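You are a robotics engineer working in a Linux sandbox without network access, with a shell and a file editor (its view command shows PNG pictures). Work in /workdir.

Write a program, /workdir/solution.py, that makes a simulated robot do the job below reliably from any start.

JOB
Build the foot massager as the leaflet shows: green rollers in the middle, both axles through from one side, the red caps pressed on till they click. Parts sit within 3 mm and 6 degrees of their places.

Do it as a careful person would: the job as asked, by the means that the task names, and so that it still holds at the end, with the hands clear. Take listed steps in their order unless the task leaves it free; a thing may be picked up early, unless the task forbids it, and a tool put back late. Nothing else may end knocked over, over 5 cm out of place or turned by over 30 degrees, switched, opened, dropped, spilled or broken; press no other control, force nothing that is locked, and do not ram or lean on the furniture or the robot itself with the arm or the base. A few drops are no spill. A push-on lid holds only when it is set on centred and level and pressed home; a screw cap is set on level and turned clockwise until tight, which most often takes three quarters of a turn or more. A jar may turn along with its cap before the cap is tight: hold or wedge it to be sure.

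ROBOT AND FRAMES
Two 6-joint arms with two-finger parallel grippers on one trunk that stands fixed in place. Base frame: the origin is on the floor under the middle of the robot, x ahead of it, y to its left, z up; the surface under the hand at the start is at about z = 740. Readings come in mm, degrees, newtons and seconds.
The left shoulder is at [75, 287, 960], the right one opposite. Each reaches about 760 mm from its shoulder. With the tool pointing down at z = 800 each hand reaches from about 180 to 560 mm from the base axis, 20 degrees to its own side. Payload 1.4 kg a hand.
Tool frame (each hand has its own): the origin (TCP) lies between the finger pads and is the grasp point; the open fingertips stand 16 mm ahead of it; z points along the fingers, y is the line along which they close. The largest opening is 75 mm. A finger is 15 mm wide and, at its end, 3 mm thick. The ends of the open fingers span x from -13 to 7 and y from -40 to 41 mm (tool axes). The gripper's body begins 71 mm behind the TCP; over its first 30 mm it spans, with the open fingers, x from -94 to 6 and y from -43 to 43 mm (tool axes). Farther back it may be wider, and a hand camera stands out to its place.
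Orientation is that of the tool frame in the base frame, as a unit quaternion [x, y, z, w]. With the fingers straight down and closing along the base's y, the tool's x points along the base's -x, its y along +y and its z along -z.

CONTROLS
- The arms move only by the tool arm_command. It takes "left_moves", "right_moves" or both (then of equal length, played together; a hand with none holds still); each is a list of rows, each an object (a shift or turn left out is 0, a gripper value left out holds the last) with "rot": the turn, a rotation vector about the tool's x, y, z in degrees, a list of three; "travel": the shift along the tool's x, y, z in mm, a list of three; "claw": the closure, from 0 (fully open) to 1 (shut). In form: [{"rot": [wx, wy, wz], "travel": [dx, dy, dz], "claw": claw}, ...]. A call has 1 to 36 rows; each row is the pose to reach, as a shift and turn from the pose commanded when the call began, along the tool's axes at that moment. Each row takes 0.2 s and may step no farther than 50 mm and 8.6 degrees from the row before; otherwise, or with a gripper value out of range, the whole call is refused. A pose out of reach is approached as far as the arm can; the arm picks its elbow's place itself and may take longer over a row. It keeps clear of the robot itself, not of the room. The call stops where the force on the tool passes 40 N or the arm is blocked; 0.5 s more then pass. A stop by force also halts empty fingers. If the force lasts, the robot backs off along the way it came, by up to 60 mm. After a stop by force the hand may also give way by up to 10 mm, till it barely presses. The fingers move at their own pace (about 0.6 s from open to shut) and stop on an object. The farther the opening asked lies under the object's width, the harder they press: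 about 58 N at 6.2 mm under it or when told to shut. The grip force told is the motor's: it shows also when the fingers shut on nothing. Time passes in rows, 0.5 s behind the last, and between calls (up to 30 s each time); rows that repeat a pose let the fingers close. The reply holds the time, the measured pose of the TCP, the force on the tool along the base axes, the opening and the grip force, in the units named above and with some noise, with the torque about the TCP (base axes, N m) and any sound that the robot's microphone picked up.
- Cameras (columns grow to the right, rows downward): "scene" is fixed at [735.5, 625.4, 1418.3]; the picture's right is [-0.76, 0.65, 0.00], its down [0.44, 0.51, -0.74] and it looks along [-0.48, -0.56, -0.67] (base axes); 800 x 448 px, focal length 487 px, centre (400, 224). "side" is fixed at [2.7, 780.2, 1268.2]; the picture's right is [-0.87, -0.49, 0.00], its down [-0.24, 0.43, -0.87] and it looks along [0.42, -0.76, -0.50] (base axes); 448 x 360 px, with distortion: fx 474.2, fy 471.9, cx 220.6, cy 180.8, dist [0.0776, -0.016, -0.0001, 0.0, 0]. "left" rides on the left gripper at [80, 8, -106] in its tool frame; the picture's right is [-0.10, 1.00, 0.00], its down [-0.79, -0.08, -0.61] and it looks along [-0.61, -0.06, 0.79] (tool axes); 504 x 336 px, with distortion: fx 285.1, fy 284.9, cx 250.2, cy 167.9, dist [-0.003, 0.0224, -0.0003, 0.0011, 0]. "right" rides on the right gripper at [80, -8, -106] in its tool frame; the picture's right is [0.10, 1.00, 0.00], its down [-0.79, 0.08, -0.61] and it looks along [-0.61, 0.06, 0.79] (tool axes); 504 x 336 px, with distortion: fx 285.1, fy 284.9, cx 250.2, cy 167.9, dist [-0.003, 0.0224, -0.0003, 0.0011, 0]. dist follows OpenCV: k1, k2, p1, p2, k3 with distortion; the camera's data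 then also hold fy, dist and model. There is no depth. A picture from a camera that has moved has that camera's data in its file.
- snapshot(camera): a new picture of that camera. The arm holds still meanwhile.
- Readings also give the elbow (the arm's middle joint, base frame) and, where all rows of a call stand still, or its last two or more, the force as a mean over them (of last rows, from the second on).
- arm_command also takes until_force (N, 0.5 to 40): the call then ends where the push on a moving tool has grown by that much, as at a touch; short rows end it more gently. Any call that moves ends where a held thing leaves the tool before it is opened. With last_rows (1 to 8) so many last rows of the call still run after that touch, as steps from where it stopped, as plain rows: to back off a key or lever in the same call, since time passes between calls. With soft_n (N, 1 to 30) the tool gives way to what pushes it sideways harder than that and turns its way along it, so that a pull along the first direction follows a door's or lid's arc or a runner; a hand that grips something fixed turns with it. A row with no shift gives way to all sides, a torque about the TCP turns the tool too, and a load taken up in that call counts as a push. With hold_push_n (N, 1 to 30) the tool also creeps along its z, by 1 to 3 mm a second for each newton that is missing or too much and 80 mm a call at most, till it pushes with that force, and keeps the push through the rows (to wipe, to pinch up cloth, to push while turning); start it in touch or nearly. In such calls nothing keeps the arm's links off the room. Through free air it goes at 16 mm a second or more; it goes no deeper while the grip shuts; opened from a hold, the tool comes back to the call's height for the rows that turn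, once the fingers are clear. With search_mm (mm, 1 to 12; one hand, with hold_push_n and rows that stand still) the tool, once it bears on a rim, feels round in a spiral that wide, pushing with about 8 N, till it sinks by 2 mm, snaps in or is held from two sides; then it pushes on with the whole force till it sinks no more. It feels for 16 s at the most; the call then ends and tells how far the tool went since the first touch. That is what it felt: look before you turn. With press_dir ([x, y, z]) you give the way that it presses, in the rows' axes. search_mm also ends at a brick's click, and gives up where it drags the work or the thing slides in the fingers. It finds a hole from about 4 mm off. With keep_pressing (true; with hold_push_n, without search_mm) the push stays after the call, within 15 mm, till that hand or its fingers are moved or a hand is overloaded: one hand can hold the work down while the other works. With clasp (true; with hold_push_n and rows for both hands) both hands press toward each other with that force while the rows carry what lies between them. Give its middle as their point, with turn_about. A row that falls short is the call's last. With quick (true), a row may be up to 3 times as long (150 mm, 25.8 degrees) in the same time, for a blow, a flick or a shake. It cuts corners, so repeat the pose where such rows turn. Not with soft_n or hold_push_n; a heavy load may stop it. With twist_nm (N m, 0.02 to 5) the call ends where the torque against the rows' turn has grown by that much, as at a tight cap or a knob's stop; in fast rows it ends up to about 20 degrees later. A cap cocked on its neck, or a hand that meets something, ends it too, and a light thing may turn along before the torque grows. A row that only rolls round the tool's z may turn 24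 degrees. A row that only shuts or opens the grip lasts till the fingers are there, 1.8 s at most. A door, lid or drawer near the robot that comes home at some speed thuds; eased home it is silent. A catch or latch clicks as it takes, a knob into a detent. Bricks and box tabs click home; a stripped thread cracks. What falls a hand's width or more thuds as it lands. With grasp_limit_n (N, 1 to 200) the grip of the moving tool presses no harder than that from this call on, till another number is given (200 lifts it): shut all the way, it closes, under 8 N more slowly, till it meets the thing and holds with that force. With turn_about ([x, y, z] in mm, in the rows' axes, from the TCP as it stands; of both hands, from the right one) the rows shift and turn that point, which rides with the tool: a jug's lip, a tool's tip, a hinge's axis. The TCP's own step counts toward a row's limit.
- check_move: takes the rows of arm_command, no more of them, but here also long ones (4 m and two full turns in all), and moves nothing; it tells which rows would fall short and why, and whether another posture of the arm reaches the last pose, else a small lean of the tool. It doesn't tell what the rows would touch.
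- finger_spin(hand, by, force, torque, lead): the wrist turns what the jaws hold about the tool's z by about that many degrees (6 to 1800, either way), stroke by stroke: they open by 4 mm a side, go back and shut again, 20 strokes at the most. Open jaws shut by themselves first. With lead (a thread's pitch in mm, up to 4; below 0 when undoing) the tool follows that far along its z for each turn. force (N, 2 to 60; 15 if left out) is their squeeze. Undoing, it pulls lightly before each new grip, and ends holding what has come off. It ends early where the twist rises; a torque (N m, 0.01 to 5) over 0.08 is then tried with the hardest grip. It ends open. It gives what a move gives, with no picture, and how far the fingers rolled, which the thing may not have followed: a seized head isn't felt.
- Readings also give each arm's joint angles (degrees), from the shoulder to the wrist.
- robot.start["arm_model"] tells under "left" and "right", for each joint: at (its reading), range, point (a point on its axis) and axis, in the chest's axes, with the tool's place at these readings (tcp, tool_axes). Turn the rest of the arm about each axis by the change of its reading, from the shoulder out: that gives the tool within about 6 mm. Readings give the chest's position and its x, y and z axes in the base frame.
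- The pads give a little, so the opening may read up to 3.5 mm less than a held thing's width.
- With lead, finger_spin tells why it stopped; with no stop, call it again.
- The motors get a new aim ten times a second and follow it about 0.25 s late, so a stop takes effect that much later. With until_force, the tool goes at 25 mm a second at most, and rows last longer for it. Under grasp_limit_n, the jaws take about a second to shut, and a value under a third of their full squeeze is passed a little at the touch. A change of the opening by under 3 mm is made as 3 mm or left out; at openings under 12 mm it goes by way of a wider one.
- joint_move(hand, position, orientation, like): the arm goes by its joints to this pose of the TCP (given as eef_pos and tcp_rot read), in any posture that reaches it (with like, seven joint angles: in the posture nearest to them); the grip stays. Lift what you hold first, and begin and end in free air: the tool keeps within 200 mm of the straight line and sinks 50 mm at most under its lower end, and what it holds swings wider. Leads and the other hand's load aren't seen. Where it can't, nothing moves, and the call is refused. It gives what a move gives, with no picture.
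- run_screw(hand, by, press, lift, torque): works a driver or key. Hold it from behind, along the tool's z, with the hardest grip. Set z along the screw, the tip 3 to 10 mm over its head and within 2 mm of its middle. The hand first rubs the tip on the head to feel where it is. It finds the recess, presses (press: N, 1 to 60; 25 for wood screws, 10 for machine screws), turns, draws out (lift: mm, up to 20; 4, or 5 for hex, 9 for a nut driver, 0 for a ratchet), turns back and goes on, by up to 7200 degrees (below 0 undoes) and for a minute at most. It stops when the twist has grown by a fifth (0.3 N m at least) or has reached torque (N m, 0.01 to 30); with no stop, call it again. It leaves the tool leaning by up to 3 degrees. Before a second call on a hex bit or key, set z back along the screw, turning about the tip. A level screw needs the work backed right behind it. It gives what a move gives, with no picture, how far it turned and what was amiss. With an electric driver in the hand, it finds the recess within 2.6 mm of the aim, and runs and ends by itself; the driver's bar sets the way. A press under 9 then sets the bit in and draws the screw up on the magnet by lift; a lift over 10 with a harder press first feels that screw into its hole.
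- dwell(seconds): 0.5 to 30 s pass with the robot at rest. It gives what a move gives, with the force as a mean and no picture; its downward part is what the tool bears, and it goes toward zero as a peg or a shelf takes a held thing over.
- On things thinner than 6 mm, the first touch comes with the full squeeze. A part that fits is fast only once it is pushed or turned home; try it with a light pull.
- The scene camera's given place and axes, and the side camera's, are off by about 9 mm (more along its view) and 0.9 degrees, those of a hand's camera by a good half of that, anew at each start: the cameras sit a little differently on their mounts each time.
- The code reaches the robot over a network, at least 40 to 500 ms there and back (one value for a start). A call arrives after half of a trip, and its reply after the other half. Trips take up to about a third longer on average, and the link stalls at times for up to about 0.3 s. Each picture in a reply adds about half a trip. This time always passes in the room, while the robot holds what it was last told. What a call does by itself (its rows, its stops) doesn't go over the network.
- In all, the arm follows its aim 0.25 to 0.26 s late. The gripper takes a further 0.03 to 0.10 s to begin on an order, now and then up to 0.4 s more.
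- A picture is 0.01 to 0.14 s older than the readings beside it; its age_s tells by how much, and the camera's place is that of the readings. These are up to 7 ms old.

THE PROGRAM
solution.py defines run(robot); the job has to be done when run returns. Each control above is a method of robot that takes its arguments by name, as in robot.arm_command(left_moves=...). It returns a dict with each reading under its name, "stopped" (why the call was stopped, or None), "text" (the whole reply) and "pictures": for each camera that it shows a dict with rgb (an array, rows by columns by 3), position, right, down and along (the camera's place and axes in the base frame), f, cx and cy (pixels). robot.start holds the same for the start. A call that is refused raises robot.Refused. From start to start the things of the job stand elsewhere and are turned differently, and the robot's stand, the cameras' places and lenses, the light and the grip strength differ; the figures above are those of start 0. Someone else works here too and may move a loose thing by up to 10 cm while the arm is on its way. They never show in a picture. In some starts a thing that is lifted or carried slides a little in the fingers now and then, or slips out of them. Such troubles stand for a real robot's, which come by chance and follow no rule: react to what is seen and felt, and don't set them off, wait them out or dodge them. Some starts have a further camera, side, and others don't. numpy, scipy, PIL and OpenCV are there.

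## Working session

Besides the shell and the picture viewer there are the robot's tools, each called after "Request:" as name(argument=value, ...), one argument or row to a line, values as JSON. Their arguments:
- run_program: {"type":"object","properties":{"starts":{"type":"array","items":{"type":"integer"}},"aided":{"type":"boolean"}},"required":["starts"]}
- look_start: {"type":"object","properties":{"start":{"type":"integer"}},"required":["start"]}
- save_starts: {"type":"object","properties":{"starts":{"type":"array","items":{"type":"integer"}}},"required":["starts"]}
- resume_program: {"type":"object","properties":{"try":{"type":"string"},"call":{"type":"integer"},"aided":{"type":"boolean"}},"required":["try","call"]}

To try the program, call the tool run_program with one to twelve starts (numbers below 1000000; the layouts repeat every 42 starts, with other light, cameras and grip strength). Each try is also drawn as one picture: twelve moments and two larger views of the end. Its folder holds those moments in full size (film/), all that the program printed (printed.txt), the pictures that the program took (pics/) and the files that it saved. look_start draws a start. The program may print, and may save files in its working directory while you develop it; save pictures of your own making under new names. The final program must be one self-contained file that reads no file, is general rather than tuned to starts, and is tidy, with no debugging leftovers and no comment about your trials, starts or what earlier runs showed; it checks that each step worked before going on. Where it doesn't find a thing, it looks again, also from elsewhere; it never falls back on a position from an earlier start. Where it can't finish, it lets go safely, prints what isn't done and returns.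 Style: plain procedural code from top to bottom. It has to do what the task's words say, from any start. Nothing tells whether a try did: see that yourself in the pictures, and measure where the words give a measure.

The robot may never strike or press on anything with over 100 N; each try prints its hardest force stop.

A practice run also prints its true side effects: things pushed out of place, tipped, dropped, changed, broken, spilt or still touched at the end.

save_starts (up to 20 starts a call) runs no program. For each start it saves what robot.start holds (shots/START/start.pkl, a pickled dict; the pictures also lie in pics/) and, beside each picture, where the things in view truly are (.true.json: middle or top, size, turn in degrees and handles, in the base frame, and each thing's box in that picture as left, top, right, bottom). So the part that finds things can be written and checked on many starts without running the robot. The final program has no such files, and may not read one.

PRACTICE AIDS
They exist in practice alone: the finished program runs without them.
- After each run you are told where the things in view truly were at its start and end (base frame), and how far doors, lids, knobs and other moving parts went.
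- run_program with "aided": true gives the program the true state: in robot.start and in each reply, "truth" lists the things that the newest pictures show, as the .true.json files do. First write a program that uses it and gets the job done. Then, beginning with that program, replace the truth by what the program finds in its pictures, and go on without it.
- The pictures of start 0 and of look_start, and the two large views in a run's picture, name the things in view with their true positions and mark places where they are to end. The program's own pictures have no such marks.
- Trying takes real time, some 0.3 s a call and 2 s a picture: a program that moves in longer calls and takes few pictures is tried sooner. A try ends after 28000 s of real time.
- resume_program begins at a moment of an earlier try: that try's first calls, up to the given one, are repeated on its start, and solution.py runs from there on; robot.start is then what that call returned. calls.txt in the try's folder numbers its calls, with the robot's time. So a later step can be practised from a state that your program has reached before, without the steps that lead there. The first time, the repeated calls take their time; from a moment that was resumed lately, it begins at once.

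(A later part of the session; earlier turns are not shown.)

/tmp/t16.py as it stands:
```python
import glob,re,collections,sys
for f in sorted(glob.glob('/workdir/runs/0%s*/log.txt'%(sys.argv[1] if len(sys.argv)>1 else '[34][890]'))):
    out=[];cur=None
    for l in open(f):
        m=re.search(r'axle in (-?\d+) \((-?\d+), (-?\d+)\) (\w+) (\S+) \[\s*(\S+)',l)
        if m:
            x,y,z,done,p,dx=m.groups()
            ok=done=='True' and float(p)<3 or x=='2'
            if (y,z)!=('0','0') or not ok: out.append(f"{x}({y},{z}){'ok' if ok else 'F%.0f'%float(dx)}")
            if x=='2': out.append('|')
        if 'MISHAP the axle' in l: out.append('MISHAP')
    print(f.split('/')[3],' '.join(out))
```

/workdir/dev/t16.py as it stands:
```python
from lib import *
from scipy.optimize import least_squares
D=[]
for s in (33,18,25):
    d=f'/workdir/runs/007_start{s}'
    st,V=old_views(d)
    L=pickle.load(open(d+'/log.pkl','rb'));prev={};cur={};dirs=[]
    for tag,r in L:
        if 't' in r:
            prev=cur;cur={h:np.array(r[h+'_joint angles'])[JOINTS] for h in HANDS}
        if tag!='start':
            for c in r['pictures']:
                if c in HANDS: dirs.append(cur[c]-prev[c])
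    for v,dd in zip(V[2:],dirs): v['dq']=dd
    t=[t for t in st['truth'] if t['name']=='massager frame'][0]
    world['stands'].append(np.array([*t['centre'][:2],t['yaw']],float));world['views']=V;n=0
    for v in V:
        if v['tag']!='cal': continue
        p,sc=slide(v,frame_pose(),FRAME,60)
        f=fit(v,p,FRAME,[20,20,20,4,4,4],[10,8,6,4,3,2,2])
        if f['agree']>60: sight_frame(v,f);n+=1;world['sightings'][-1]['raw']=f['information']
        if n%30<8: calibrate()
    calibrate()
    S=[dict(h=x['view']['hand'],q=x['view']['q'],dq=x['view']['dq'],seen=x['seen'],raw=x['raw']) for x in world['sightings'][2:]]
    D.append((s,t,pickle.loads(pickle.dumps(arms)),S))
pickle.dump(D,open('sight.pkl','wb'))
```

```bash
cd /workdir && cat src/k_main.py src/d_calibration.py dev/main.py
```

```text
# ---------------------------------------------------------------- the job

def look_round():
    """Find the frame and the parts, and calibrate both arms.

    If one arm cannot see the frame, this is done again once the frame has been brought nearer.
    """
    for _ in range(2):
        world["views"] = []
        if not find_frame(survey("left") + survey("right")):
            raise Mishap("the frame is not to be seen")
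        map_table(25)
        for hand in ("right", "left"):
            study_frame(hand, 5)
        map_table(0)
        for kind in SHAPES:
            register(world["views"], kind)
        say("parts", [(p["kind"], p["place"][:3, 3], round(yaw_of(p["place"]))) for p in world["parts"]])  #D
        if all(map(trained, HANDS)):
            return
        place_frame()


def set_frame():
    """Stand the frame at the place of work and refine the calibration there."""
    place_frame()
    for hand in HANDS:
        study_frame(hand, 5)
    world["work place"] = world["frame"]
    say("misfits", [round(s["misfit"]) for s in world["sightings"]], [arms[h]["zero"] for h in HANDS])  #D


def build_row(row):
    fill_row(row)
    push_axle(row)


def square_frame():
    """Stand the frame where the shoulders can bear a hard push along the axles, if it can be moved."""
    if leverage(world["frame"][None]) > LONGEST_LEVER and world["misses"] < 3:
        world["misses"] += 1
        set_frame()


def check_build():
    """Space the rollers, and see that the axles and the caps are home."""
    space_rollers()
    for hand, kind, x in (("left", "axle", -70), ("right", "cap", 70)):
        view = see_frame(hand, yaw_of(world["frame"]) + 90, x)
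        for part in seated([kind]):
            out = stands_out(view, part)
            if out is None or abs(out) > 3:
                raise Mishap("the " + kind + " part isn't home")


def recover():
    """Bring both hands up from the work, and look for what they have lost."""
    lost = []
    for hand in ("right", "left"):
        arm = arms[hand]
        if arm["held"] and slipped(hand):
            lost.append((arm["held"]["kind"], hand, held_place(hand)[:3, 3]))
            arm["held"] = None
        elif not arm["held"] and arm["claw"] == 1:
            set_gap(hand, min(arm["gap"] + 14, 75))
        draw_back(hand)
        if not arm["held"]:
            arm["claw"] = 0.0
    for kind, hand, near in lost:
        search(kind, hand, near)


def attempt(step, *details):
    """Do a step, afresh after each mishap. Tells whether it was done."""
    world["misses"] = 0
    for failures in range(9):
        world["failures"] = failures
        try:
            if failures:
                recover()
            if not close(world.get("work place", world["frame"]), world["frame"], 30, 10):
                set_frame()
            step(*details)
            return True
        except (Mishap, world["robot"].Refused) as mishap:
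            print("Mishap:", mishap)
            say("MISHAP", mishap, "\n", traceback.format_exc().split("\n")[-4:-2], truth_local()); checkpoint(f"mishap{DEV['n']}")  #D
    return False


def let_go():
    """Put down what the hands hold and take them out of the way."""
    for hand in HANDS:
        try:
            recover()
            if arms[hand]["held"]:
                park(OTHER[hand])
                put_down(hand)
            park(hand)
        except (Mishap, world["robot"].Refused) as mishap:
            print("Mishap:", mishap)


STEPS = [("finding the parts", look_round), ("setting the frame", set_frame),
         ("the first row of rollers and its axle", build_row, 1), ("the second row and its axle", build_row, -1),
         ("squaring the frame", square_frame), ("the first cap", press_cap, 1), ("the second cap", press_cap, -1),
         ("spacing the rollers", check_build)]


def run(robot):
    world.update(robot=robot, frame=np.eye(4), sightings=[], stands=[], views=[], parts=[], sounds=[])
    for hand in HANDS:
        set_up_arm(hand, robot.start)
    note(robot.start)
    for hand in HANDS:
        sight_fingers(prepare(hand, robot.start["pictures"][hand]))
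    for i, (_, *step) in enumerate(STEPS):
        if not attempt(*step):
            print("Not done:", ", ".join(name for name, *_ in STEPS[i:]))
            break
    else:
        print("The massager is built.")
    let_go()


# ---------------------------------------------------------------- calibration

ZERO_SPREAD = np.array([1.0, 1.0, 1.0, 3.0, 3.0, 3.0])
MOUNT_SPREAD = np.array([3.5, 3.5, 6.5, 0.35, 0.35, 0.35])
BASE_SPREAD = np.array([7.0, 7.0, 3.0, 0.4, 0.5, 0.01])


def sight_fingers(view):
    """Find from the fingers' outline how the camera sits on its hand."""
    arm = arms[view["hand"]]
    found = fit(view, view["tool"], view["fingers"], [5, 5, 5, 0.5, 0.5, 0.5], [30, 20, 12, 8, 5, 3, 3, 2],
                [(view["tool"] @ shift(z=11), PALM)])
    if found["agree"] >= 60:
        arm["mount_error"] = to_step(inv(arm["mount"]) @ inv(found["place"]) @ view["camera"])
        world["sightings"].append(dict(view=view, stand=None, seen=view["eye"] @ found["place"],
                                       information=found["information"]))


def sight_frame(view, found):
    """Keep a fit of the frame for the calibration."""
    soften = inv(np.eye(6) + found["information"] @ VIEW_ERROR)
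    world["sightings"].append(dict(view=view, stand=len(world["stands"]) - 1, seen=view["eye"] @ found["place"],
                                   information=soften @ found["information"]))


def on_table(x, y, yaw):
    return flat(x, y, TABLE_Z, yaw)


def calibrate():
    """Solve for each arm's joint zeros, camera mount and base, and for the places where the frame stood."""
    stands = world["stands"]
    keys = ("zero", "mount_error", "base_error")
    spread = np.r_[np.tile(np.r_[ZERO_SPREAD, MOUNT_SPREAD, BASE_SPREAD], 2), np.full(3 * len(stands), 1e3)]
    for _ in range(4):
        total = np.diag(spread ** -2.0)
        pull = -np.concatenate([arms[hand][key] for hand in HANDS for key in keys] + [np.zeros(3)] * len(stands))
        pull /= spread ** 2
        for sighting in world["sightings"]:
            view, stand = sighting["view"], sighting["stand"]
            arm, first = arms[view["hand"]], 18 * HANDS.index(view["hand"])
            now, axes, points = chain(view["hand"], view["q"] + arm["zero"], arm["base"])
            camera = now @ mount(view["hand"])
            seen = camera @ sighting["seen"]
            slope = np.zeros((6, len(spread)))
            slope[:3, first + 6:first + 9] = camera[:3, :3]
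            slope[:, first + 9:first + 12] = jacobian(camera[:3, :3].T, camera[:3, 3], seen[:3, 3])
            if stand is not None:
                slope[:, first:first + 6] = jacobian(axes, points, seen[:3, 3])
                slope[:3, first + 12:first + 15] = np.eye(3)
                slope[:, first + 15:first + 18] = jacobian(np.eye(3), points[0], seen[:3, 3])
                slope[[0, 1, 5], 36 + 3 * stand + np.arange(3)] = -1
            slope = np.kron(np.eye(2), seen[:3, :3].T) @ slope
            error = to_step(inv(seen) @ (now if stand is None else on_table(*stands[stand])))
            sighting["misfit"] = error @ sighting["information"] @ error
            weight = sighting["information"] / (1 + sighting["misfit"] / 40)
            total += slope.T @ weight @ slope
            pull += slope.T @ weight @ error
        step = np.linalg.solve(total, pull)
        for arm, parts in zip(map(arms.get, HANDS), step[:36].reshape(2, 3, 6)):
            for key, part in zip(keys, parts):
                arm[key] += part
            arm["base"] = shift(*arm["points"][0]) @ to_pose(arm["base_error"]) @ shift(*-arm["points"][0])
        for stand, part in zip(stands, step[36:].reshape(-1, 3)):
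            stand += part
    for view in world["views"]:
        aim(view)
    world["frame"] = on_table(*stands[-1])



NAMES = ["studied", "placed", "row1", "row-1", "squared", "cap1", "cap-1", "spaced"]
def run(robot):
    robot = Spy(robot)
    world.update(robot=robot, frame=np.eye(4), sightings=[], stands=[], views=[], parts=[], sounds=[], failures=0)
    if RESUME: restore(RESUME); note(robot.start) if "left_eef_pos" in robot.start else None
    else:
        for hand in HANDS: set_up_arm(hand, robot.start)
        note(robot.start)
        for hand in HANDS: sight_fingers(prepare(hand, robot.start["pictures"][hand]))
    skip = bool(RESUME)
    if RESUME and "state_mishap" in RESUME:
        first = DEV["stage"]; recover(); skip = False
    else: first = 0
    try:
        for i, (name, (_, *step)) in enumerate(zip(NAMES, STEPS)):
            if i < first: continue
            if skip: skip = not RESUME.endswith(f"state_{name}.pkl"); continue
            DEV["stage"] = i
            if not attempt(*step): say("NOT DONE", name); print("NOT DONE", name); break
            say("TRUTH", truth_local()); checkpoint(name)
            if name == STOP: break
        else: say("BUILT"); print("BUILT")
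        let_go()
    except Exception:
        say(traceback.format_exc()); checkpoint("failed")
    say("real", time.time() - DEV["t0"])
```

```bash
cd /workdir && cat src/f_survey.py src/b_shapes.py; cat dev/devkit.py; cat dev/lib.py; cat lg ls1
```

```text
# ---------------------------------------------------------------- the frame's place

def fit_frame(view, place):
    """Fit the frame against the table, or against the floor as well where that shows much more of it."""
    fits = []
    for shape, worth in ((FRAME, 1), (dict(FRAME, outside=[TABLE, GREY]), 0.6)):
        found = fit(view, place, shape, [20, 20, 20, 4, 4, 4], [10, 8, 6, 4, 3, 2, 2])
        upright = found["place"][2, 2] > np.cos(10 * RAD) and abs(found["place"][2, 3] - TABLE_Z) < 35
        good = upright and found["agree"] * worth > 45 and found["share"] > 0.68
        fits.append(dict(found, shape=shape, score=good * worth * found["agree"] * found["share"]))
        if fits[0]["score"] > 100:
            break
    return max(fits, key=lambda each: each["score"])


def spot_frame(view):
    """The best fit of the frame anywhere in a picture."""
    wood = seen_from_above(view, TABLE_Z + 30) == WOOD
    density = cv2.blur(wood.astype(np.float32), (27, 27))
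    guesses = []
    for x, y in peaks(density, 0.35, 70)[:5]:
        tried = [slide(view, on_table(x, y, yaw), FRAME, 35) for yaw in range(0, 180, 12)]
        guesses += sorted(tried, key=lambda each: -each[1])[:3]
    fits = [fit_frame(view, place) for place, _ in sorted(guesses, key=lambda each: -each[1])[:7]]
    return max(fits, key=lambda found: found["score"], default=dict(score=0))


def add_stand(place):
    """Begin a new place of the frame, which the sightings from now on refine."""
    if all(sighting["stand"] != len(world["stands"]) - 1 for sighting in world["sightings"]):
        del world["stands"][-1:]
    world["stands"].append(np.array([place[0, 3], place[1, 3], yaw_of(place)]))
    world["frame"] = on_table(*world["stands"][-1])


def trained(hand):
    """Whether an arm has seen the frame often enough to be calibrated."""
    return sum(sighting["view"]["hand"] == hand for sighting in world["sightings"]) > 4


def take_in_frame(view):
    """Find the frame in a picture, where it was or anywhere else, and calibrate with it.

    The picture's camera is then put where it saw the frame from, for measuring what lies near that.
    """
    expected = world["frame"]
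    found = fit_frame(view, expected)
    if found["score"] < 100:
        found = max(found, fit_frame(view, slide(view, expected, FRAME, 50)[0]), key=lambda each: each["score"])
    if not found["score"]:
        found = spot_frame(view)
    if not found["score"]:
        say("frame not in view"); show(view, [(expected, FRAME)], "noframe")  #D
        return False
    if (inv(expected) @ found["place"])[0, 0] < 0:
        flip = np.diag([-1, -1, 1, -1, -1, 1])
        found.update(place=found["place"] @ turn(z=180), information=flip @ found["information"] @ flip)
    say("frame seen", view["hand"], found["agree"], found["share"], to_step(inv(expected) @ found["place"]))  #D
    if not close(expected, found["place"], *((9, 3) if trained(view["hand"]) else (60, 12))):
        add_stand(found["place"])
    sight_frame(view, found)
    calibrate()
    anchor(view, fit(aim(view), world["frame"], found["shape"], [2, 2, 1.5, 0.4, 0.4, 0.5], [6, 4, 3, 2])["place"])
    return True


def anchor(view, seen):
    """Move a picture's camera so that the frame, seen at this pose, comes to its known place."""
    for key in ("tool", "camera"):
        view[key] = world["frame"] @ inv(seen) @ view[key]
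    view["eye"] = inv(view["camera"])


def study_frame(hand, count):
    """Look at the frame from all round, which calibrates the arm near it."""
    park(OTHER[hand])
    for i, swerve in enumerate(np.linspace(-95, 95, count)):
        middle = apply(world["frame"], (0, 0, 25))
        view = look(hand, middle, bearing(hand, middle) + swerve, (15, 42)[i % 2], (310, 280)[i % 2])
        if view:
            world["views"].append(view)
            take_in_frame(view)


# ---------------------------------------------------------------- a map of the table

CELL = 4.0
MAP_CORNER = np.array([100.0, -600.0])
GRID = np.stack(np.meshgrid(np.arange(100, 860, CELL), np.arange(-600, 700, CELL), indexing="ij"), -1)
UNSEEN = 255


def on_map(layer, points, outside=0):
    return lookup(layer, ((np.asarray(points)[..., :2] - MAP_CORNER) / CELL)[..., ::-1], outside)


def seen_from_above(view, height):
    """The picture's colours laid on the map, as if everything were at this height."""
    points = np.dstack([GRID, np.full(GRID.shape[:2], height)])
    label = lookup(np.where(view["gripper"], UNSEEN, view["label"]), pixels(view, points), UNSEEN)
    return np.where(norm(points - view["camera"][:3, 3], axis=2) < 560, label, UNSEEN)


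def peaks(layer, least, apart):
    """The places of a map's highest values, the best first."""
    layer, found = layer.copy(), []
    while layer.max() > least and len(found) < 12:
        found.append(GRID[np.unravel_index(layer.argmax(), layer.shape)])
        layer[norm(GRID - found[-1], axis=2) < apart] = least
    return found


def distance_to(cells):
    return ndimage.distance_transform_edt(~cells) * CELL - CELL / 2


def map_table(doubt):
    """Maps of the distance to the bare table's end, to the tray and rack, and to the leaflet."""
    labels = []
    for view in world["views"]:
        frame = cv2.dilate(area(view, world["frame"], FRAME), np.ones((9, 9), np.uint8)) > 0
        labels.append(seen_from_above(dict(view, gripper=view["gripper"] | frame), TABLE_Z))
    labels = np.array(labels)
    seen = (labels != UNSEEN).sum(0)
    bare = (labels == TABLE).sum(0) > seen / 4
    bare |= (seen == 0) & (norm(GRID - world["frame"][:2, 3], axis=2) < 140)
    bare = ndimage.binary_opening(bare, np.ones((3, 3)))
    paper = cv2.blur(np.isin(labels, (GREY, DARK)).sum(0) / np.maximum(seen, 1) * ~bare, (13, 13)) > 0.5
    paper = ndimage.binary_dilation(paper & (np.cumsum(bare, 0) > 15), iterations=3) & ~bare
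    behind = np.cumsum(paper, 0) > 0
    wooden = np.isin(labels, (WOOD, BROWN, RED, GREEN)).sum(0) > seen / 2
    world["room"] = distance_to(~bare | behind)
    world["stock"] = distance_to(ndimage.binary_opening(wooden & ~bare & ~behind, np.ones((2, 2))))
    world["leaflet"] = distance_to(behind) - doubt


def clear_of_leaflet(points):
    """The leaflet leans away from the robot, so there is more room higher up."""
    if "leaflet" not in world:
        return True
    height = points[:, 2:] - TABLE_Z
    room = on_map(world["leaflet"], points - height * [0.4, 0, 0], 99)
    return bool(((room > 10) | (height[:, 0] > 285)).all())


def survey(hand):
    """Pictures of this hand's half of the table."""
    park(OTHER[hand])
    side = SIDE[hand]
    spots = [(290, 340, 22, 0), (290, 90, 22, 0), (440, 90, 24, 0), (440, 330, 24, 0),
             (590, 330, 40, 0), (590, 90, 40, 0)]
    views = [look(hand, (x, side * y + 50, TABLE_Z), heading, tilt, 350) for x, y, tilt, heading in spots]
    views = [view for view in views if view]
    world["views"] += views
    return views


def find_frame(views):
    found, view = max(((spot_frame(view), view) for view in views), key=lambda each: each[0]["score"])
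    say("spotted", found["score"], found.get("place", np.eye(4))[:3, 3])  #D
    if found["score"]:
        add_stand(found["place"])
        sight_frame(view, found)
        calibrate()
    return found["score"] > 0


# ---------------------------------------------------------------- shapes

DARK, TABLE, GREY, WOOD, BROWN, RED, GREEN = range(7)

TABLE_Z = 740.0
CHEEK_IN, CHEEK_OUT, CHEEK_TOP = 62.0, 76.0, 54.0    # the frame, from its middle on the table
ROW, BORE = 33.0, 35.0                               # where the axles lie, sideways and upward
ROLLER_RADIUS, ROLLER_LENGTH = 22.0, 39.0
KNOB = 11.0                                          # radius of a cap and of an axle's head
CAP_LENGTH = 21.0
HEAD_LENGTH, SHAFT_LENGTH = 20.0, 168.0              # an axle's origin is under its head


def solid(points):
    """A convex body as its corners and its face planes."""
    hull = ConvexHull(np.array(points, float))
    return hull.points[hull.vertices], np.unique(hull.equations.round(4), axis=0)


def box(xs, ys, zs):
    return solid(list(itertools.product(xs, ys, zs)))


def lathe(*profile):
    """A convex body turned about x from pairs of x and radius."""
    angles = np.arange(0, 360, 15) * RAD
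    return solid([(x, r * np.cos(a), r * np.sin(a)) for x, r in profile for a in angles])


def cheek(side):
    profile = ((68.6, 3.0), (68.6, 39.8), (65.1, 47.9), (55.7, 52.7))
    ball = [1.3 * np.array(way) / norm(way) for way in itertools.product((-1, 0, 1), repeat=3) if any(way)]
    return solid([np.array([side * x, s * y, z]) + way for x in (CHEEK_IN + 1.3, CHEEK_OUT - 1.3)
                  for y, z in profile for s in (1, -1) for way in ball])


def make_shape(solids, inside, outside, rough):
    """Convex bodies with the colours within and around them and the scatter of their edges in pixels."""
    return dict(solids=solids, inside=inside, outside=outside, rough=rough)


FLOOR = box((-CHEEK_IN, CHEEK_IN), (-68.2, 68.2), (3.8, 7.4))
SLATS = solid([(x, s * y, z) for x in (-CHEEK_IN, CHEEK_IN) for s in (1, -1) for y, z in ((52, 21.4), (55, 17))])
FRAME = make_shape([cheek(1), cheek(-1), FLOOR, SLATS], [WOOD], [TABLE], 0.4)
CHEEKS = dict(FRAME, solids=FRAME["solids"][:2])

FINGER_WAIST = [(5.4, 7.5, -11.5), (5.4, 1.2, -11.5), (-42.2, 1.7, -24.5)]
FINGER = [solid(FINGER_WAIST + [(-7.0, -0.2, 14.2), (4.2, 0.3, 16.5), (5.2, 2.7, 16.0)]),
          solid(FINGER_WAIST + [(5.7, 22.2, -47.3), (7, 24, -67), (5.5, 2.5, -67), (-80, 4, -67)])]
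PALM = make_shape([box((-94, 7), (-62, 62), (-130, -63))], [], [], 0)

SHAPES = {
    "brown": make_shape([lathe((-19.4, 19), (-16, 20.6), (16, 20.6), (19.4, 19))],
                        [BROWN], [TABLE, GREY, WOOD, RED, GREEN], 1.2),
    "green": make_shape([lathe((-19.4, 19.8), (-15, 20.5), (15, 20.5), (19.4, 19.8))],
                        [GREEN], [TABLE, GREY, WOOD, BROWN, RED], 1.0),
    "cap": make_shape([lathe((-10.2, 8.2), (-7.7, 10.7), (10.2, 10.7))], [RED], [TABLE, GREY, WOOD, BROWN, GREEN], 0.5),
    "axle": make_shape([lathe((-HEAD_LENGTH, 8.2), (-17.5, 10.7), (0, 10.7)),
                        lathe((0, 3.4), (SHAFT_LENGTH - 7, 3.4), (SHAFT_LENGTH, 1.3))],
                       [GREY, DARK], [TABLE, WOOD, BROWN, RED, GREEN], 0.9)}


def fingers(gap):
    """Both fingers at an opening, in the tool's frame."""
    solids = [solid((corners + [0, gap / 2, 0]) * [1, s, 1]) for corners, _ in FINGER for s in (1, -1)]
    return make_shape(solids, [GREY, DARK], [TABLE, WOOD, BROWN, RED, GREEN], 0.4)


def hand_points(gap):
    """Points on the fingers, the palm and the camera, in the tool's frame."""
    points = []
    for z in (16, 12, 6, 0, -7, -14, -22, -32, -44, -56):
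        slant = np.interp(z, [-67, -24.5, 14.2, 16], [-80, -42, -7, -3])
        thick = np.interp(z, [-67, -47, -11.5, 16], [24, 22, 7.5, 3])
        points += [(x, s * (gap / 2 + y), z) for x in np.linspace(slant, 5.5, 5) for y in (0, thick) for s in (1, -1)]
    points += itertools.product((-94, -44, 7), (-62, 0, 62), (-63, -130))
    points += itertools.product((65, 108), (-32, 32), (-135, -90))
    return np.array(points, float)




# ======== development only
import pickle, time, os, sys, traceback
from PIL import Image
np.set_printoptions(precision=1, suppress=True, linewidth=200)
DEV = dict(n=0, trace=[], shown=0, t=0, truth={}, t0=time.time(), offline=False)
PAL = np.array([(0,0,0),(60,90,200),(128,128,128),(240,200,100),(130,60,20),(255,0,0),(0,200,0)], np.uint8)
def say(*a):
    text = f"[{DEV['n']} {DEV['t']:.0f}s] " + " ".join(f"{x:.2f}" if isinstance(x, float) else str(x) for x in a)
    if DEV["offline"]: print(text); return
    with open("log.txt", "a") as f: f.write(text + "\n")
def trace(hand, path, aims, way, before, touching):
    DEV["trace"].append(dict(n=DEV["n"], hand=hand, goal=path[-1], aim=aims[-1], way=way, before=before, q=arms[hand]["q"], touching=touching, rows=len(path), droop=arms[hand]["droop"].copy()))
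def draw(view, items=(), k=2, gamma=.8, blockers=None, lab=False):
    im = cv2.resize(PAL[view['label']] if lab else (255*(view['rgb'].clip(0,255)/255)**gamma).astype(np.uint8), None, fx=k, fy=k, interpolation=cv2.INTER_NEAREST if lab else cv2.INTER_CUBIC)
    for place, shape in items:
        P, N = outline(view, place, shape, gripper_of(view) if blockers is None else blockers); uv = pixels(view, apply(place, P))
        if len(uv) == 0: continue
        o = find_edges(view, uv, N, shape, 3)
        for u, x in zip(uv, o): cv2.circle(im, tuple(int(round(a)) for a in (u+.5)*k-.5), 1, (255,0,255) if np.isnan(x) else (0,255,255) if abs(x) < 2*shape['rough'] else (255,255,0), -1)
    return im
def show(view, items, name, blockers=None):
    if DEV["offline"]: return
    Image.fromarray(draw(view, items, blockers=blockers)).save(f"o{DEV['n']:03d}_{name}.jpg", quality=88)
def checkpoint(name):
    keep = {k: v for k, v in world.items() if k != "robot"}
    def slim(v): return {k: (x if k not in ("rgb", "light") else x.astype(np.float16)) for k, x in v.items()}
    memo = {}
    def one(v, full):
        if id(v) not in memo: memo[id(v)] = slim(v) if full else {k: x for k, x in v.items() if k in ("hand", "q")}
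        return memo[id(v)]
    keep["views"] = [one(v, name in ("survey", "studied")) for v in world["views"]]
    if name not in ("survey", "studied"): keep["views"] = []
    keep["sightings"] = [dict(s, view=one(s["view"], False)) for s in world["sightings"]]
    pickle.dump((arms, keep, DEV), open(f"state_{name}.pkl", "wb")); say("CHECKPOINT", name)
def dump(name, views, **more):
    if DEV["offline"]: return
    slim = [{k: (x if k not in ("rgb", "light") else x.astype(np.float16)) for k, x in v.items()} for v in views]
    keep = {k: v for k, v in world.items() if k in ("frame", "parts")}
    pickle.dump((arms, keep, slim, more, DEV["truth"][max(DEV["truth"])] if DEV["truth"] else None), open(f"d{DEV['n']:03d}_{name}.pkl", "wb"))
def undump(path):
    A, W, V, more, T = pickle.load(open(path, "rb"))
    arms.clear(); arms.update(A); world.update(W); DEV["truth"] = {0: T} if T else {}
    for v in V:
        for k in ("rgb", "light"): v[k] = v[k].astype(np.float32)
    return V, more
def restore(path):
    A, W, D = pickle.load(open(path, "rb"))
    arms.clear(); arms.update(A); world.update(W); DEV.update({k: D[k] for k in ("n", "t", "truth", "stage") if k in D})
    for v in world["views"]:
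        for k in ("rgb", "light"): v[k] = v[k].astype(np.float32)
class Spy:
    def __init__(self, robot): self.robot = robot; self.start = robot.start; self.Refused = robot.Refused; self.see(robot.start)
    def see(self, r):
        DEV["t"] = r.get("t", DEV["t"])
        if "left_force" in r: self.last = r
        if r.get("truth"): DEV["truth"][DEV["n"]] = r["truth"]
        if "text" in r and not DEV["offline"]: open("texts.txt", "a").write(f"--- {DEV['n']}\n" + r["text"] + "\n")
        odd = [l for l in r.get("text", "").split("\n") if l and not l.startswith(("t:", "left", "right", "chest", "stops so far"))]
        if odd and "t" in r and DEV["n"]: say("TEXT", odd)
        return r
    def __getattr__(self, name):
        def call(**k):
            r = getattr(self.robot, name)(**k); DEV["n"] += 1
            return self.see(r)
        return call
def truth(name=""):
    if not DEV["truth"]: return []
    return [(t["name"][:6], t["centre"], t["yaw"], t["tilt"]) for t in DEV["truth"][max(DEV["truth"])] if name in t["name"]]
DEBUG_SQUEEZE = False
def truth_local(only=""):
    """true parts in the true frame's axes"""
    T = DEV["truth"][max(DEV["truth"])] if DEV["truth"] else []
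    F = [t for t in T if "frame" in t["name"]]
    if not F: return "no frame"
    yaw = F[0]["yaw"] + (0 if np.sin(F[0]["yaw"] * RAD) < 0 else 180)
    f = flat(*F[0]["centre"][:2], TABLE_Z, yaw)
    return f"frame {F[0]['centre']} {yaw} " + " ".join(f"{t['name'][:4]}{apply(inv(f), t['centre'])}{t['tilt'] if t['tilt'] != 90 else ''}" for t in T if only in t["name"] and "frame" not in t["name"] and norm(apply(inv(f), t["centre"])[:2]) < 130)
"""offline access to the solution's pieces"""
import glob,pickle,os,json,time
_src=''.join(open(f).read() for f in sorted(glob.glob('/workdir/src/*.py')))+open('/workdir/dev/devkit.py').read()
open('/workdir/dev/_all.py','w').write(_src)
exec(compile(_src,'/workdir/dev/_all.py','exec'))
DEV['offline']=True
np.set_printoptions(precision=2,suppress=True,linewidth=200)
from mont import mont
def begin_offline(st):
    arms.clear();world.clear();world.update(sightings=[],stands=[],views=[])
    for h in HANDS: set_up_arm(h,st)
    note(st)
    return {h:sight_fingers(prepare(h,st['pictures'][h])) for h in HANDS}
def crop(view,im,pt,r,k):
    u,v=(pixels(view,np.array(pt))*k).astype(int);im=np.pad(im,((r*k*2,)*2,(r*k*2,)*2,(0,0)));u=np.clip(u,-r*k,504*k)+2*r*k;v=np.clip(v,-r*k,336*k)+2*r*k
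    return np.ascontiguousarray(im[v-r*k:v+r*k,u-r*k:u+r*k])
def load_pic(f,gap=75):
    p=json.load(open(f[:-4]+'.json'));p['rgb']=np.array(Image.open(f).convert('RGB'));h='left' if 'left' in f.split('/')[-1] else 'right'
    arms[h]['gap']=gap;C=given_camera(p)@inv(arms[h]['mount']);arms[h]['q']=joints_for(h,arms[h]['base']@C)+arms[h]['zero']
    return mask_gripper(prepare(h,p))

def pics_upto(d,n):
    """the snapshot files of a run up to call n"""
    pics=sorted((p for p in glob.glob(d+'/pics/*.png') if not os.path.basename(p).startswith('000')),key=lambda p:int(os.path.basename(p).split('_')[0]))
    k=sum('snapshot' in l and int(l.split()[0])<=n for l in open(d+'/calls.txt'))
    return pics[:k]
#!/bin/bash
# lg [prefix] : print the log of a run without the trivial lines
if [ -n "$1" ]; then d=$(ls -d /workdir/runs/$1*/ | head -1); else d=$(ls -d /workdir/runs/*/ | tail -1); fi
echo $d; cut -c1-190 $d/log.txt | grep -v -e 'settle [a-z]* \[[0-9.]*\]$' -e CHECKPOINT -e '~~~' -e '   identify'
#!/bin/bash
# ls1 prefix : short summary of runs
for d in /workdir/runs/$1*/; do echo "== $d"; grep -A1 -e MISHAP $d/log.txt | grep -v '^--' | cut -c1-${2:-170}; grep -e TEXT -e HALT -e STRAY -e 'NOT DONE' -e BUILT -e Error -e real -e 'carry ' $d/log.txt | cut -c1-170; grep TRUTH $d/log.txt | tail -1 | cut -c1-400; done
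```

```bash
cd /workdir && ./ls1 041 | cut -c1-260; python3 /tmp/t16.py 41 | tail -20
```

```text
== /workdir/runs/041_start16/
[49 93s] carry 1 1 77.07 1 14.00 (np.float64(39.148145657226706), 'left') [ 0.   0.3 -1. ]
[465 704s] carry 1 1 -10.49 1 0.00 (np.float64(40.0), 'left') [ 0.  0. -1.]
[558 862s] TEXT ['heard: snap']
[611 955s] TEXT ['heard: snap']
[732 1157s] BUILT
[737 1167s] real 1468.45
[732 1157s] TRUTH frame [383.0, 2.0, 767.0] -91.0 ribb[-40.6  33.3  34. ] stud[  1.6 -33.   34. ] ribb[43.4 32.8 34. ] ribb[ 42.6 -33.3  34. ] stud[ 1.4 33.  34. ] ribb[-40.4 -32.7  34. ] stee[-1.6 33.  35. ] stee[ -2.4 -33.   35. ] axle[88.4 32.5 35. ] axle[ 
== /workdir/runs/041_start17/
[48 101s] carry 1 1 -88.57 1 14.00 (np.float64(40.0), 'left') [ 0.  0. -1.]
[534 868s] TEXT ['heard: snap']
[592 975s] TEXT ['heard: snap']
[708 1186s] BUILT
[713 1199s] real 1542.75
[708 1186s] TRUTH frame [355.0, 122.0, 767.0] -111.0 ribb[-40.4  32.7  34. ] stud[ -0.1 -33.2  34. ] ribb[42.2 32.3 34. ] ribb[ 41.7 -33.3  34. ] stud[ 0.5 32.3 34. ] ribb[-40.9 -32.9  34. ] stee[ -2.3 -33.   35. ] stee[-2.7 32.2 35. ] axle[87.2 32.4 35. ] axl
== /workdir/runs/041_start19/
[49 88s] carry 1 1 -59.30 1 14.00 (np.float64(40.0), 'left') [ 0.  0. -1.]
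[468 701s] carry 1 1 20.09 1 0.00 (np.float64(40.0), 'left') [ 0.  0. -1.]
[554 847s] TEXT ['heard: snap']
[610 943s] TEXT ['heard: snap']
[699 1100s] BUILT
[704 1110s] real 1417.91
[699 1100s] TRUTH frame [324.0, -47.0, 767.0] 266.0 ribb[-40.4  33.3  34. ] stud[ -0.7 -33.1  34. ] ribb[42.9 32.1 34. ] ribb[ 41.4 -33.2  34. ] stud[ 1.7 33.2 34. ] ribb[-41.8 -33.   34. ] stee[ -2.7 -33.3  35. ] stee[-2.3 32.9 35. ] axle[87.  32.1 35. ] axle
== /workdir/runs/041_start22/
[181 320s] MISHAP the green part has slipped out 
 ['  File "solution.py", line 1508, in check_hold', '    raise Mishap("the " + arms[hand]["held"]["kind"] + " part has slipped out")'] frame [371.0, 107.0, 767.0] -80.0 r
[48 94s] carry 1 1 -67.81 1 62.00 (np.float64(40.0), 'left') [ 0.  0. -1.]
[181 320s] TEXT ['stopped in row 7 (right hand): the held thing left the tool; the commanded pose is now the measured one']
[181 320s] HALT stopped in row 7 (right hand): the held thing left the tool; the commanded pose is now the measured one []
[578 869s] carry 1 1 -10.71 1 0.00 (np.float64(40.0), 'left') [ 0.  0. -1.]
[668 1042s] TEXT ['heard: snap']
[723 1142s] TEXT ['heard: snap']
[818 1300s] BUILT
[823 1311s] real 1624.47
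[818 1300s] TRUTH frame [358.0, 122.0, 767.0] -90.0 ribb[42. 34. 34.] stud[ -0. -33.  34.] ribb[-39.  33.  34.] ribb[ 43. -33.  34.] stud[ 2. 34. 34.] ribb[-39. -33.  34.] stee[-2. 34. 35.] stee[ -2. -33.  35.] axle[87. 34. 35.] axle[ 87. -32.  35.]
== /workdir/runs/041_start26/
[398 631s] MISHAP the rollers don't stay in their cradles 
 ['  File "solution.py", line 1869, in fill_row', '    raise Mishap("the rollers don\'t stay in their cradles")'] frame [329.0, 95.0, 767.0] -110.0 ribb[-41.7  32.7  33. 
[575 884s] MISHAP the frame isn't where it was 
 ['  File "solution.py", line 1787, in over_frame', '    raise Mishap("the frame isn\'t where it was")'] frame [329.0, 95.0, 767.0] -110.0 ribb[-41.7  32.7  33. ] ribb[40
[49 95s] carry 1 1 81.60 1 14.00 (np.float64(40.0), 'left') [ 0. -0. -1.]
[677 1042s] TRUTH frame [329.0, 95.0, 767.0] -110.0 ribb[-41.7  32.7  33. ] ribb[40.8 34.  41. ]
== /workdir/runs/041_start29/
[48 112s] carry 1 1 45.45 1 14.00 (np.float64(40.0), 'left') [ 0.  0. -1.]
[503 921s] TEXT ['heard: snap']
[559 1034s] TEXT ['heard: snap']
[645 1206s] BUILT
[650 1219s] real 1522.22
[645 1206s] TRUTH frame [318.0, 81.0, 767.0] 280.0 ribb[41.4 33.3 34. ] stud[  0.4 -32.6  34. ] ribb[-41.   32.6  34. ] ribb[ 41.9 -32.8  34. ] stud[-0.2 33.5 34. ] ribb[-39.3 -32.7  34. ] stee[-3.3 33.1 35. ] stee[ -2.8 -33.   35. ] axle[86.  32.6 35. ] axle[
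== /workdir/runs/041_start31/
[230 385s] MISHAP no axle part is to be seen 
 ['  File "solution.py", line 1711, in fetch', '    raise Mishap("no " + kind + " part is to be seen")'] frame [378.0, 82.0, 767.0] 244.0 ribb[-42.6  32.6  33. ] ribb[41.
[268 444s] MISHAP no axle part is to be seen 
 ['  File "solution.py", line 1711, in fetch', '    raise Mishap("no " + kind + " part is to be seen")'] frame [378.0, 82.0, 767.0] 244.0 ribb[-42.6  32.6  33. ] ribb[41.
[301 504s] MISHAP the axle part hasn't come up with the fingers 
 ['  File "solution.py", line 1735, in fetch', '    raise Mishap("the " + kind + " part hasn\'t come up with the fingers")'] frame [378.0, 82.0, 767.0] 244.0 ribb[-42.6  
[49 93s] carry 1 1 75.87 1 14.00 (np.float64(40.0), 'left') [ 0. -0. -1.]
[578 860s] carry 1 1 25.26 1 0.00 (np.float64(40.0), 'left') [ 0.  0. -1.]
[665 1017s] TEXT ['heard: snap']
[725 1117s] TEXT ['heard: snap']
[838 1301s] BUILT
[843 1311s] real 1594.65
[838 1301s] TRUTH frame [341.0, 89.0, 767.0] 270.0 ribb[-41.  32.  35.] stud[  0. -33.  34.] ribb[42. 32. 35.] ribb[ 42. -34.  34.] stud[ 1. 32. 35.] ribb[-40. -33.  34.] stee[-3. 32. 35.] stee[ -3. -33.  35.] axle[87. 32. 35.] axle[ 87. -34.  35.]
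== /workdir/runs/041_start32/
[49 110s] carry 1 1 -82.05 1 62.00 (np.float64(37.8791650447379), 'left') [ 0.  0. -1.]
[454 854s] carry 1 1 4.97 1 0.00 (np.float64(40.0), 'left') [ 0.  0. -1.]
[550 1070s] TEXT ['heard: snap']
[603 1183s] TEXT ['heard: snap']
[689 1362s] BUILT
[694 1375s] real 1623.93
[689 1362s] TRUTH frame [325.0, 74.0, 767.0] 270.0 ribb[-39.  33.  34.] stud[  1. -33.  34.] ribb[42. 33. 34.] ribb[ 43. -33.  34.] stud[-0. 33. 34.] ribb[-39. -33.  34.] stee[ -2. -33.  35.] stee[-3. 33. 35.] axle[ 88. -33.  35.] axle[87. 33. 35.]
== /workdir/runs/041_start34/
[320 584s] MISHAP the left hand was stopped on its way 
 ['  File "solution.py", line 840, in travel', '    raise Mishap("the " + hand + " hand was stopped on its way")'] frame [381.0, -54.0, 767.0] 266.0 ribb[-36.4  32.5  34.
[393 706s] MISHAP the left hand was stopped on its way 
 ['  File "solution.py", line 840, in travel', '    raise Mishap("the " + hand + " hand was stopped on its way")'] frame [381.0, -54.0, 767.0] 266.0 ribb[-36.4  32.5  34.
[405 728s] MISHAP the left hand was stopped on its way 
 ['  File "solution.py", line 840, in travel', '    raise Mishap("the " + hand + " hand was stopped on its way")'] frame [381.0, -54.0, 767.0] 266.0 ribb[-36.4  32.5  34.
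[49 99s] carry 1 1 65.94 1 14.00 (np.float64(40.0), 'left') [ 0.  0. -1.]
[320 584s] HALT None ['left hand out of reach, approached as far as the arm can: row 11 (row 11: the arm would meet the other arm; short by 5.0 mm and 2.0 degrees)']
[321 585s] HALT None ['right hand out of reach, approached as far as the arm can: row 1 (row 1: the arm would meet the other arm; short by 16.0 mm and 2.0 degrees)']
[393 706s] HALT None ["left hand out of reach, approached as far as the arm can: row 6 (row 6: the arm would meet the robot's body; short by 6.0 mm and 1.0 degrees)"]
[405 728s] HALT None ["left hand out of reach, approached as far as the arm can: row 3 (row 3: the arm would meet the robot's body; short by 1.0 mm and 3.0 degrees)"]
[525 918s] TEXT ['heard: snap']
[573 1016s] TEXT ['heard: snap']
[678 1222s] BUILT
[683 1232s] real 1497.07
[678 1222s] TRUTH frame [381.0, -54.0, 767.0] 266.0 ribb[-40.3  32.3  34. ] stud[  0.3 -33.1  34. ] ribb[41.9 32.  34. ] ribb[ 42.4 -33.1  34. ] stud[ 0.8 32.1 34. ] ribb[-40.8 -32.9  34. ] stee[ -2.7 -33.3  35. ] stee[-2.3 32.9 35. ] axle[87.  32.1 35. ] axle
== /workdir/runs/041_start35/
[49 99s] carry 1 1 20.07 1 14.00 (np.float64(39.148145657226706), 'left') [ 0.   0.3 -1. ]
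[486 789s] carry 1 1 29.20 1 0.00 (np.float64(40.0), 'right') [ 0.  0. -1.]
[574 970s] TEXT ['heard: snap']
[626 1072s] TEXT ['heard: snap']
[726 1262s] BUILT
[731 1273s] real 1584.40
[726 1262s] TRUTH frame [392.0, -11.0, 767.0] -91.0 ribb[-40.6  33.3  34. ] stud[  0.6 -33.   34. ] ribb[42.4 32.7 34. ] ribb[ 42.6 -33.3  34. ] stud[ 0.4 33.  34. ] ribb[-39.4 -32.7  34. ] stee[-2.6 33.  35. ] stee[ -2.4 -33.   35. ] axle[87.4 32.5 35. ] axle
== /workdir/runs/041_start36/
[48 89s] carry 1 1 59.49 1 14.00 (np.float64(39.148145657226706), 'left') [ 0.   0.3 -1. ]
[470 693s] carry 1 1 9.89 1 0.00 (np.float64(40.0), 'left') [ 0.  0. -1.]
[560 839s] TEXT ['heard: snap']
[613 929s] TEXT ['heard: snap']
[712 1099s] BUILT
[717 1109s] real 1411.77
[712 1099s] TRUTH frame [301.0, 42.0, 767.0] -95.0 ribb[-41.   32.6  34. ] stud[  0.9 -33.   34. ] ribb[42.3 32.8 34. ] ribb[ 43.1 -33.4  34. ] stud[ 0.2 32.1 34. ] ribb[-39.2 -33.5  34. ] stee[ -2.1 -33.3  35. ] stee[-1.9 33.  35. ] axle[87.5 32.7 35. ] axle[
== /workdir/runs/041_start5/
[103 236s] MISHAP the right hand was stopped on its way 
 ['  File "solution.py", line 840, in travel', '    raise Mishap("the " + hand + " hand was stopped on its way")'] frame [353.0, 133.0, 767.0] -110.0 ribb[-18.6  33.7  33
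[132 300s] MISHAP the brown part had to be laid afresh 
 ['  File "solution.py", line 1714, in fetch', '    raise Mishap("the " + kind + " part had to be laid afresh")'] frame [354.0, 133.0, 767.0] -110.0 
[149 338s] MISHAP the right hand was stopped on its way 
 ['  File "solution.py", line 840, in travel', '    raise Mishap("the " + hand + " hand was stopped on its way")'] frame [354.0, 133.0, 767.0] -110.0 ribb[-40.4  32.1  33
[173 386s] MISHAP the brown part had to be laid afresh 
 ['  File "solution.py", line 1714, in fetch', '    raise Mishap("the " + kind + " part had to be laid afresh")'] frame [354.0, 133.0, 767.0] -110.0 ribb[-40.4  32.1  33.
[200 441s] MISHAP the brown part had to be laid afresh 
 ['  File "solution.py", line 1714, in fetch', '    raise Mishap("the " + kind + " part had to be laid afresh")'] frame [354.0, 133.0, 767.0] -110.0 
[725 1324s] MISHAP there is no free way for the left hand 
 ['  File "solution.py", line 837, in travel', '    raise Mishap("there is no free way for the " + hand + " hand")'] frame [355.0, 125.0, 767.0] -112.0 ribb[42.6 33.4 34.
[735 1348s] MISHAP there is no free way for the left hand 
 ['  File "solution.py", line 837, in travel', '    raise Mishap("there is no free way for the " + hand + " hand")'] frame [355.0, 125.0, 767.0] -112.0 ribb[42.6 33.4 34.
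[48 108s] carry 1 1 -24.69 1 14.00 (np.float64(40.0), 'left') [ 0.  0. -1.]
[103 236s] TEXT ['stopped in row 11 (right hand): the held thing left the tool; the commanded pose is now the measured one']
[103 236s] HALT stopped in row 11 (right hand): the held thing left the tool; the commanded pose is now the measured one []
[149 338s] TEXT ['stopped in row 14 (right hand): the held thing left the tool; the commanded pose is now the measured one']
[149 338s] HALT stopped in row 14 (right hand): the held thing left the tool; the commanded pose is now the measured one []
[699 1259s] TEXT ['heard: snap']
[775 1423s] TEXT ['heard: snap']
[868 1597s] BUILT
[873 1609s] real 1903.12
[868 1597s] TRUTH frame [355.0, 125.0, 767.0] -111.0 ribb[43.2 32.6 34. ] stud[  0.8 -32.9  34. ] ribb[ 42.6 -32.9  34. ] ribb[-39.1 -32.1  34. ] stud[ 1.4 32.7 34. ] ribb[-39.5  33.1  34. ] stee[ -1.4 -32.7  35. ] stee[-0.8 32.9 35. ] axle[88.1 32.8 35. ] axl
041_start16 | |
041_start17 | |
041_start19 | |
041_start22 | |
041_start26 
041_start29 | |
041_start31 MISHAP | |
041_start32 | |
041_start34 | |
041_start35 | -157(0,0)F-9 -157(0,-2)F-9 -157(0,2)ok |
041_start36 | |
041_start5 | -18(0,0)F-7 -18(0,-2)F-5 -18(0,2)ok |
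```

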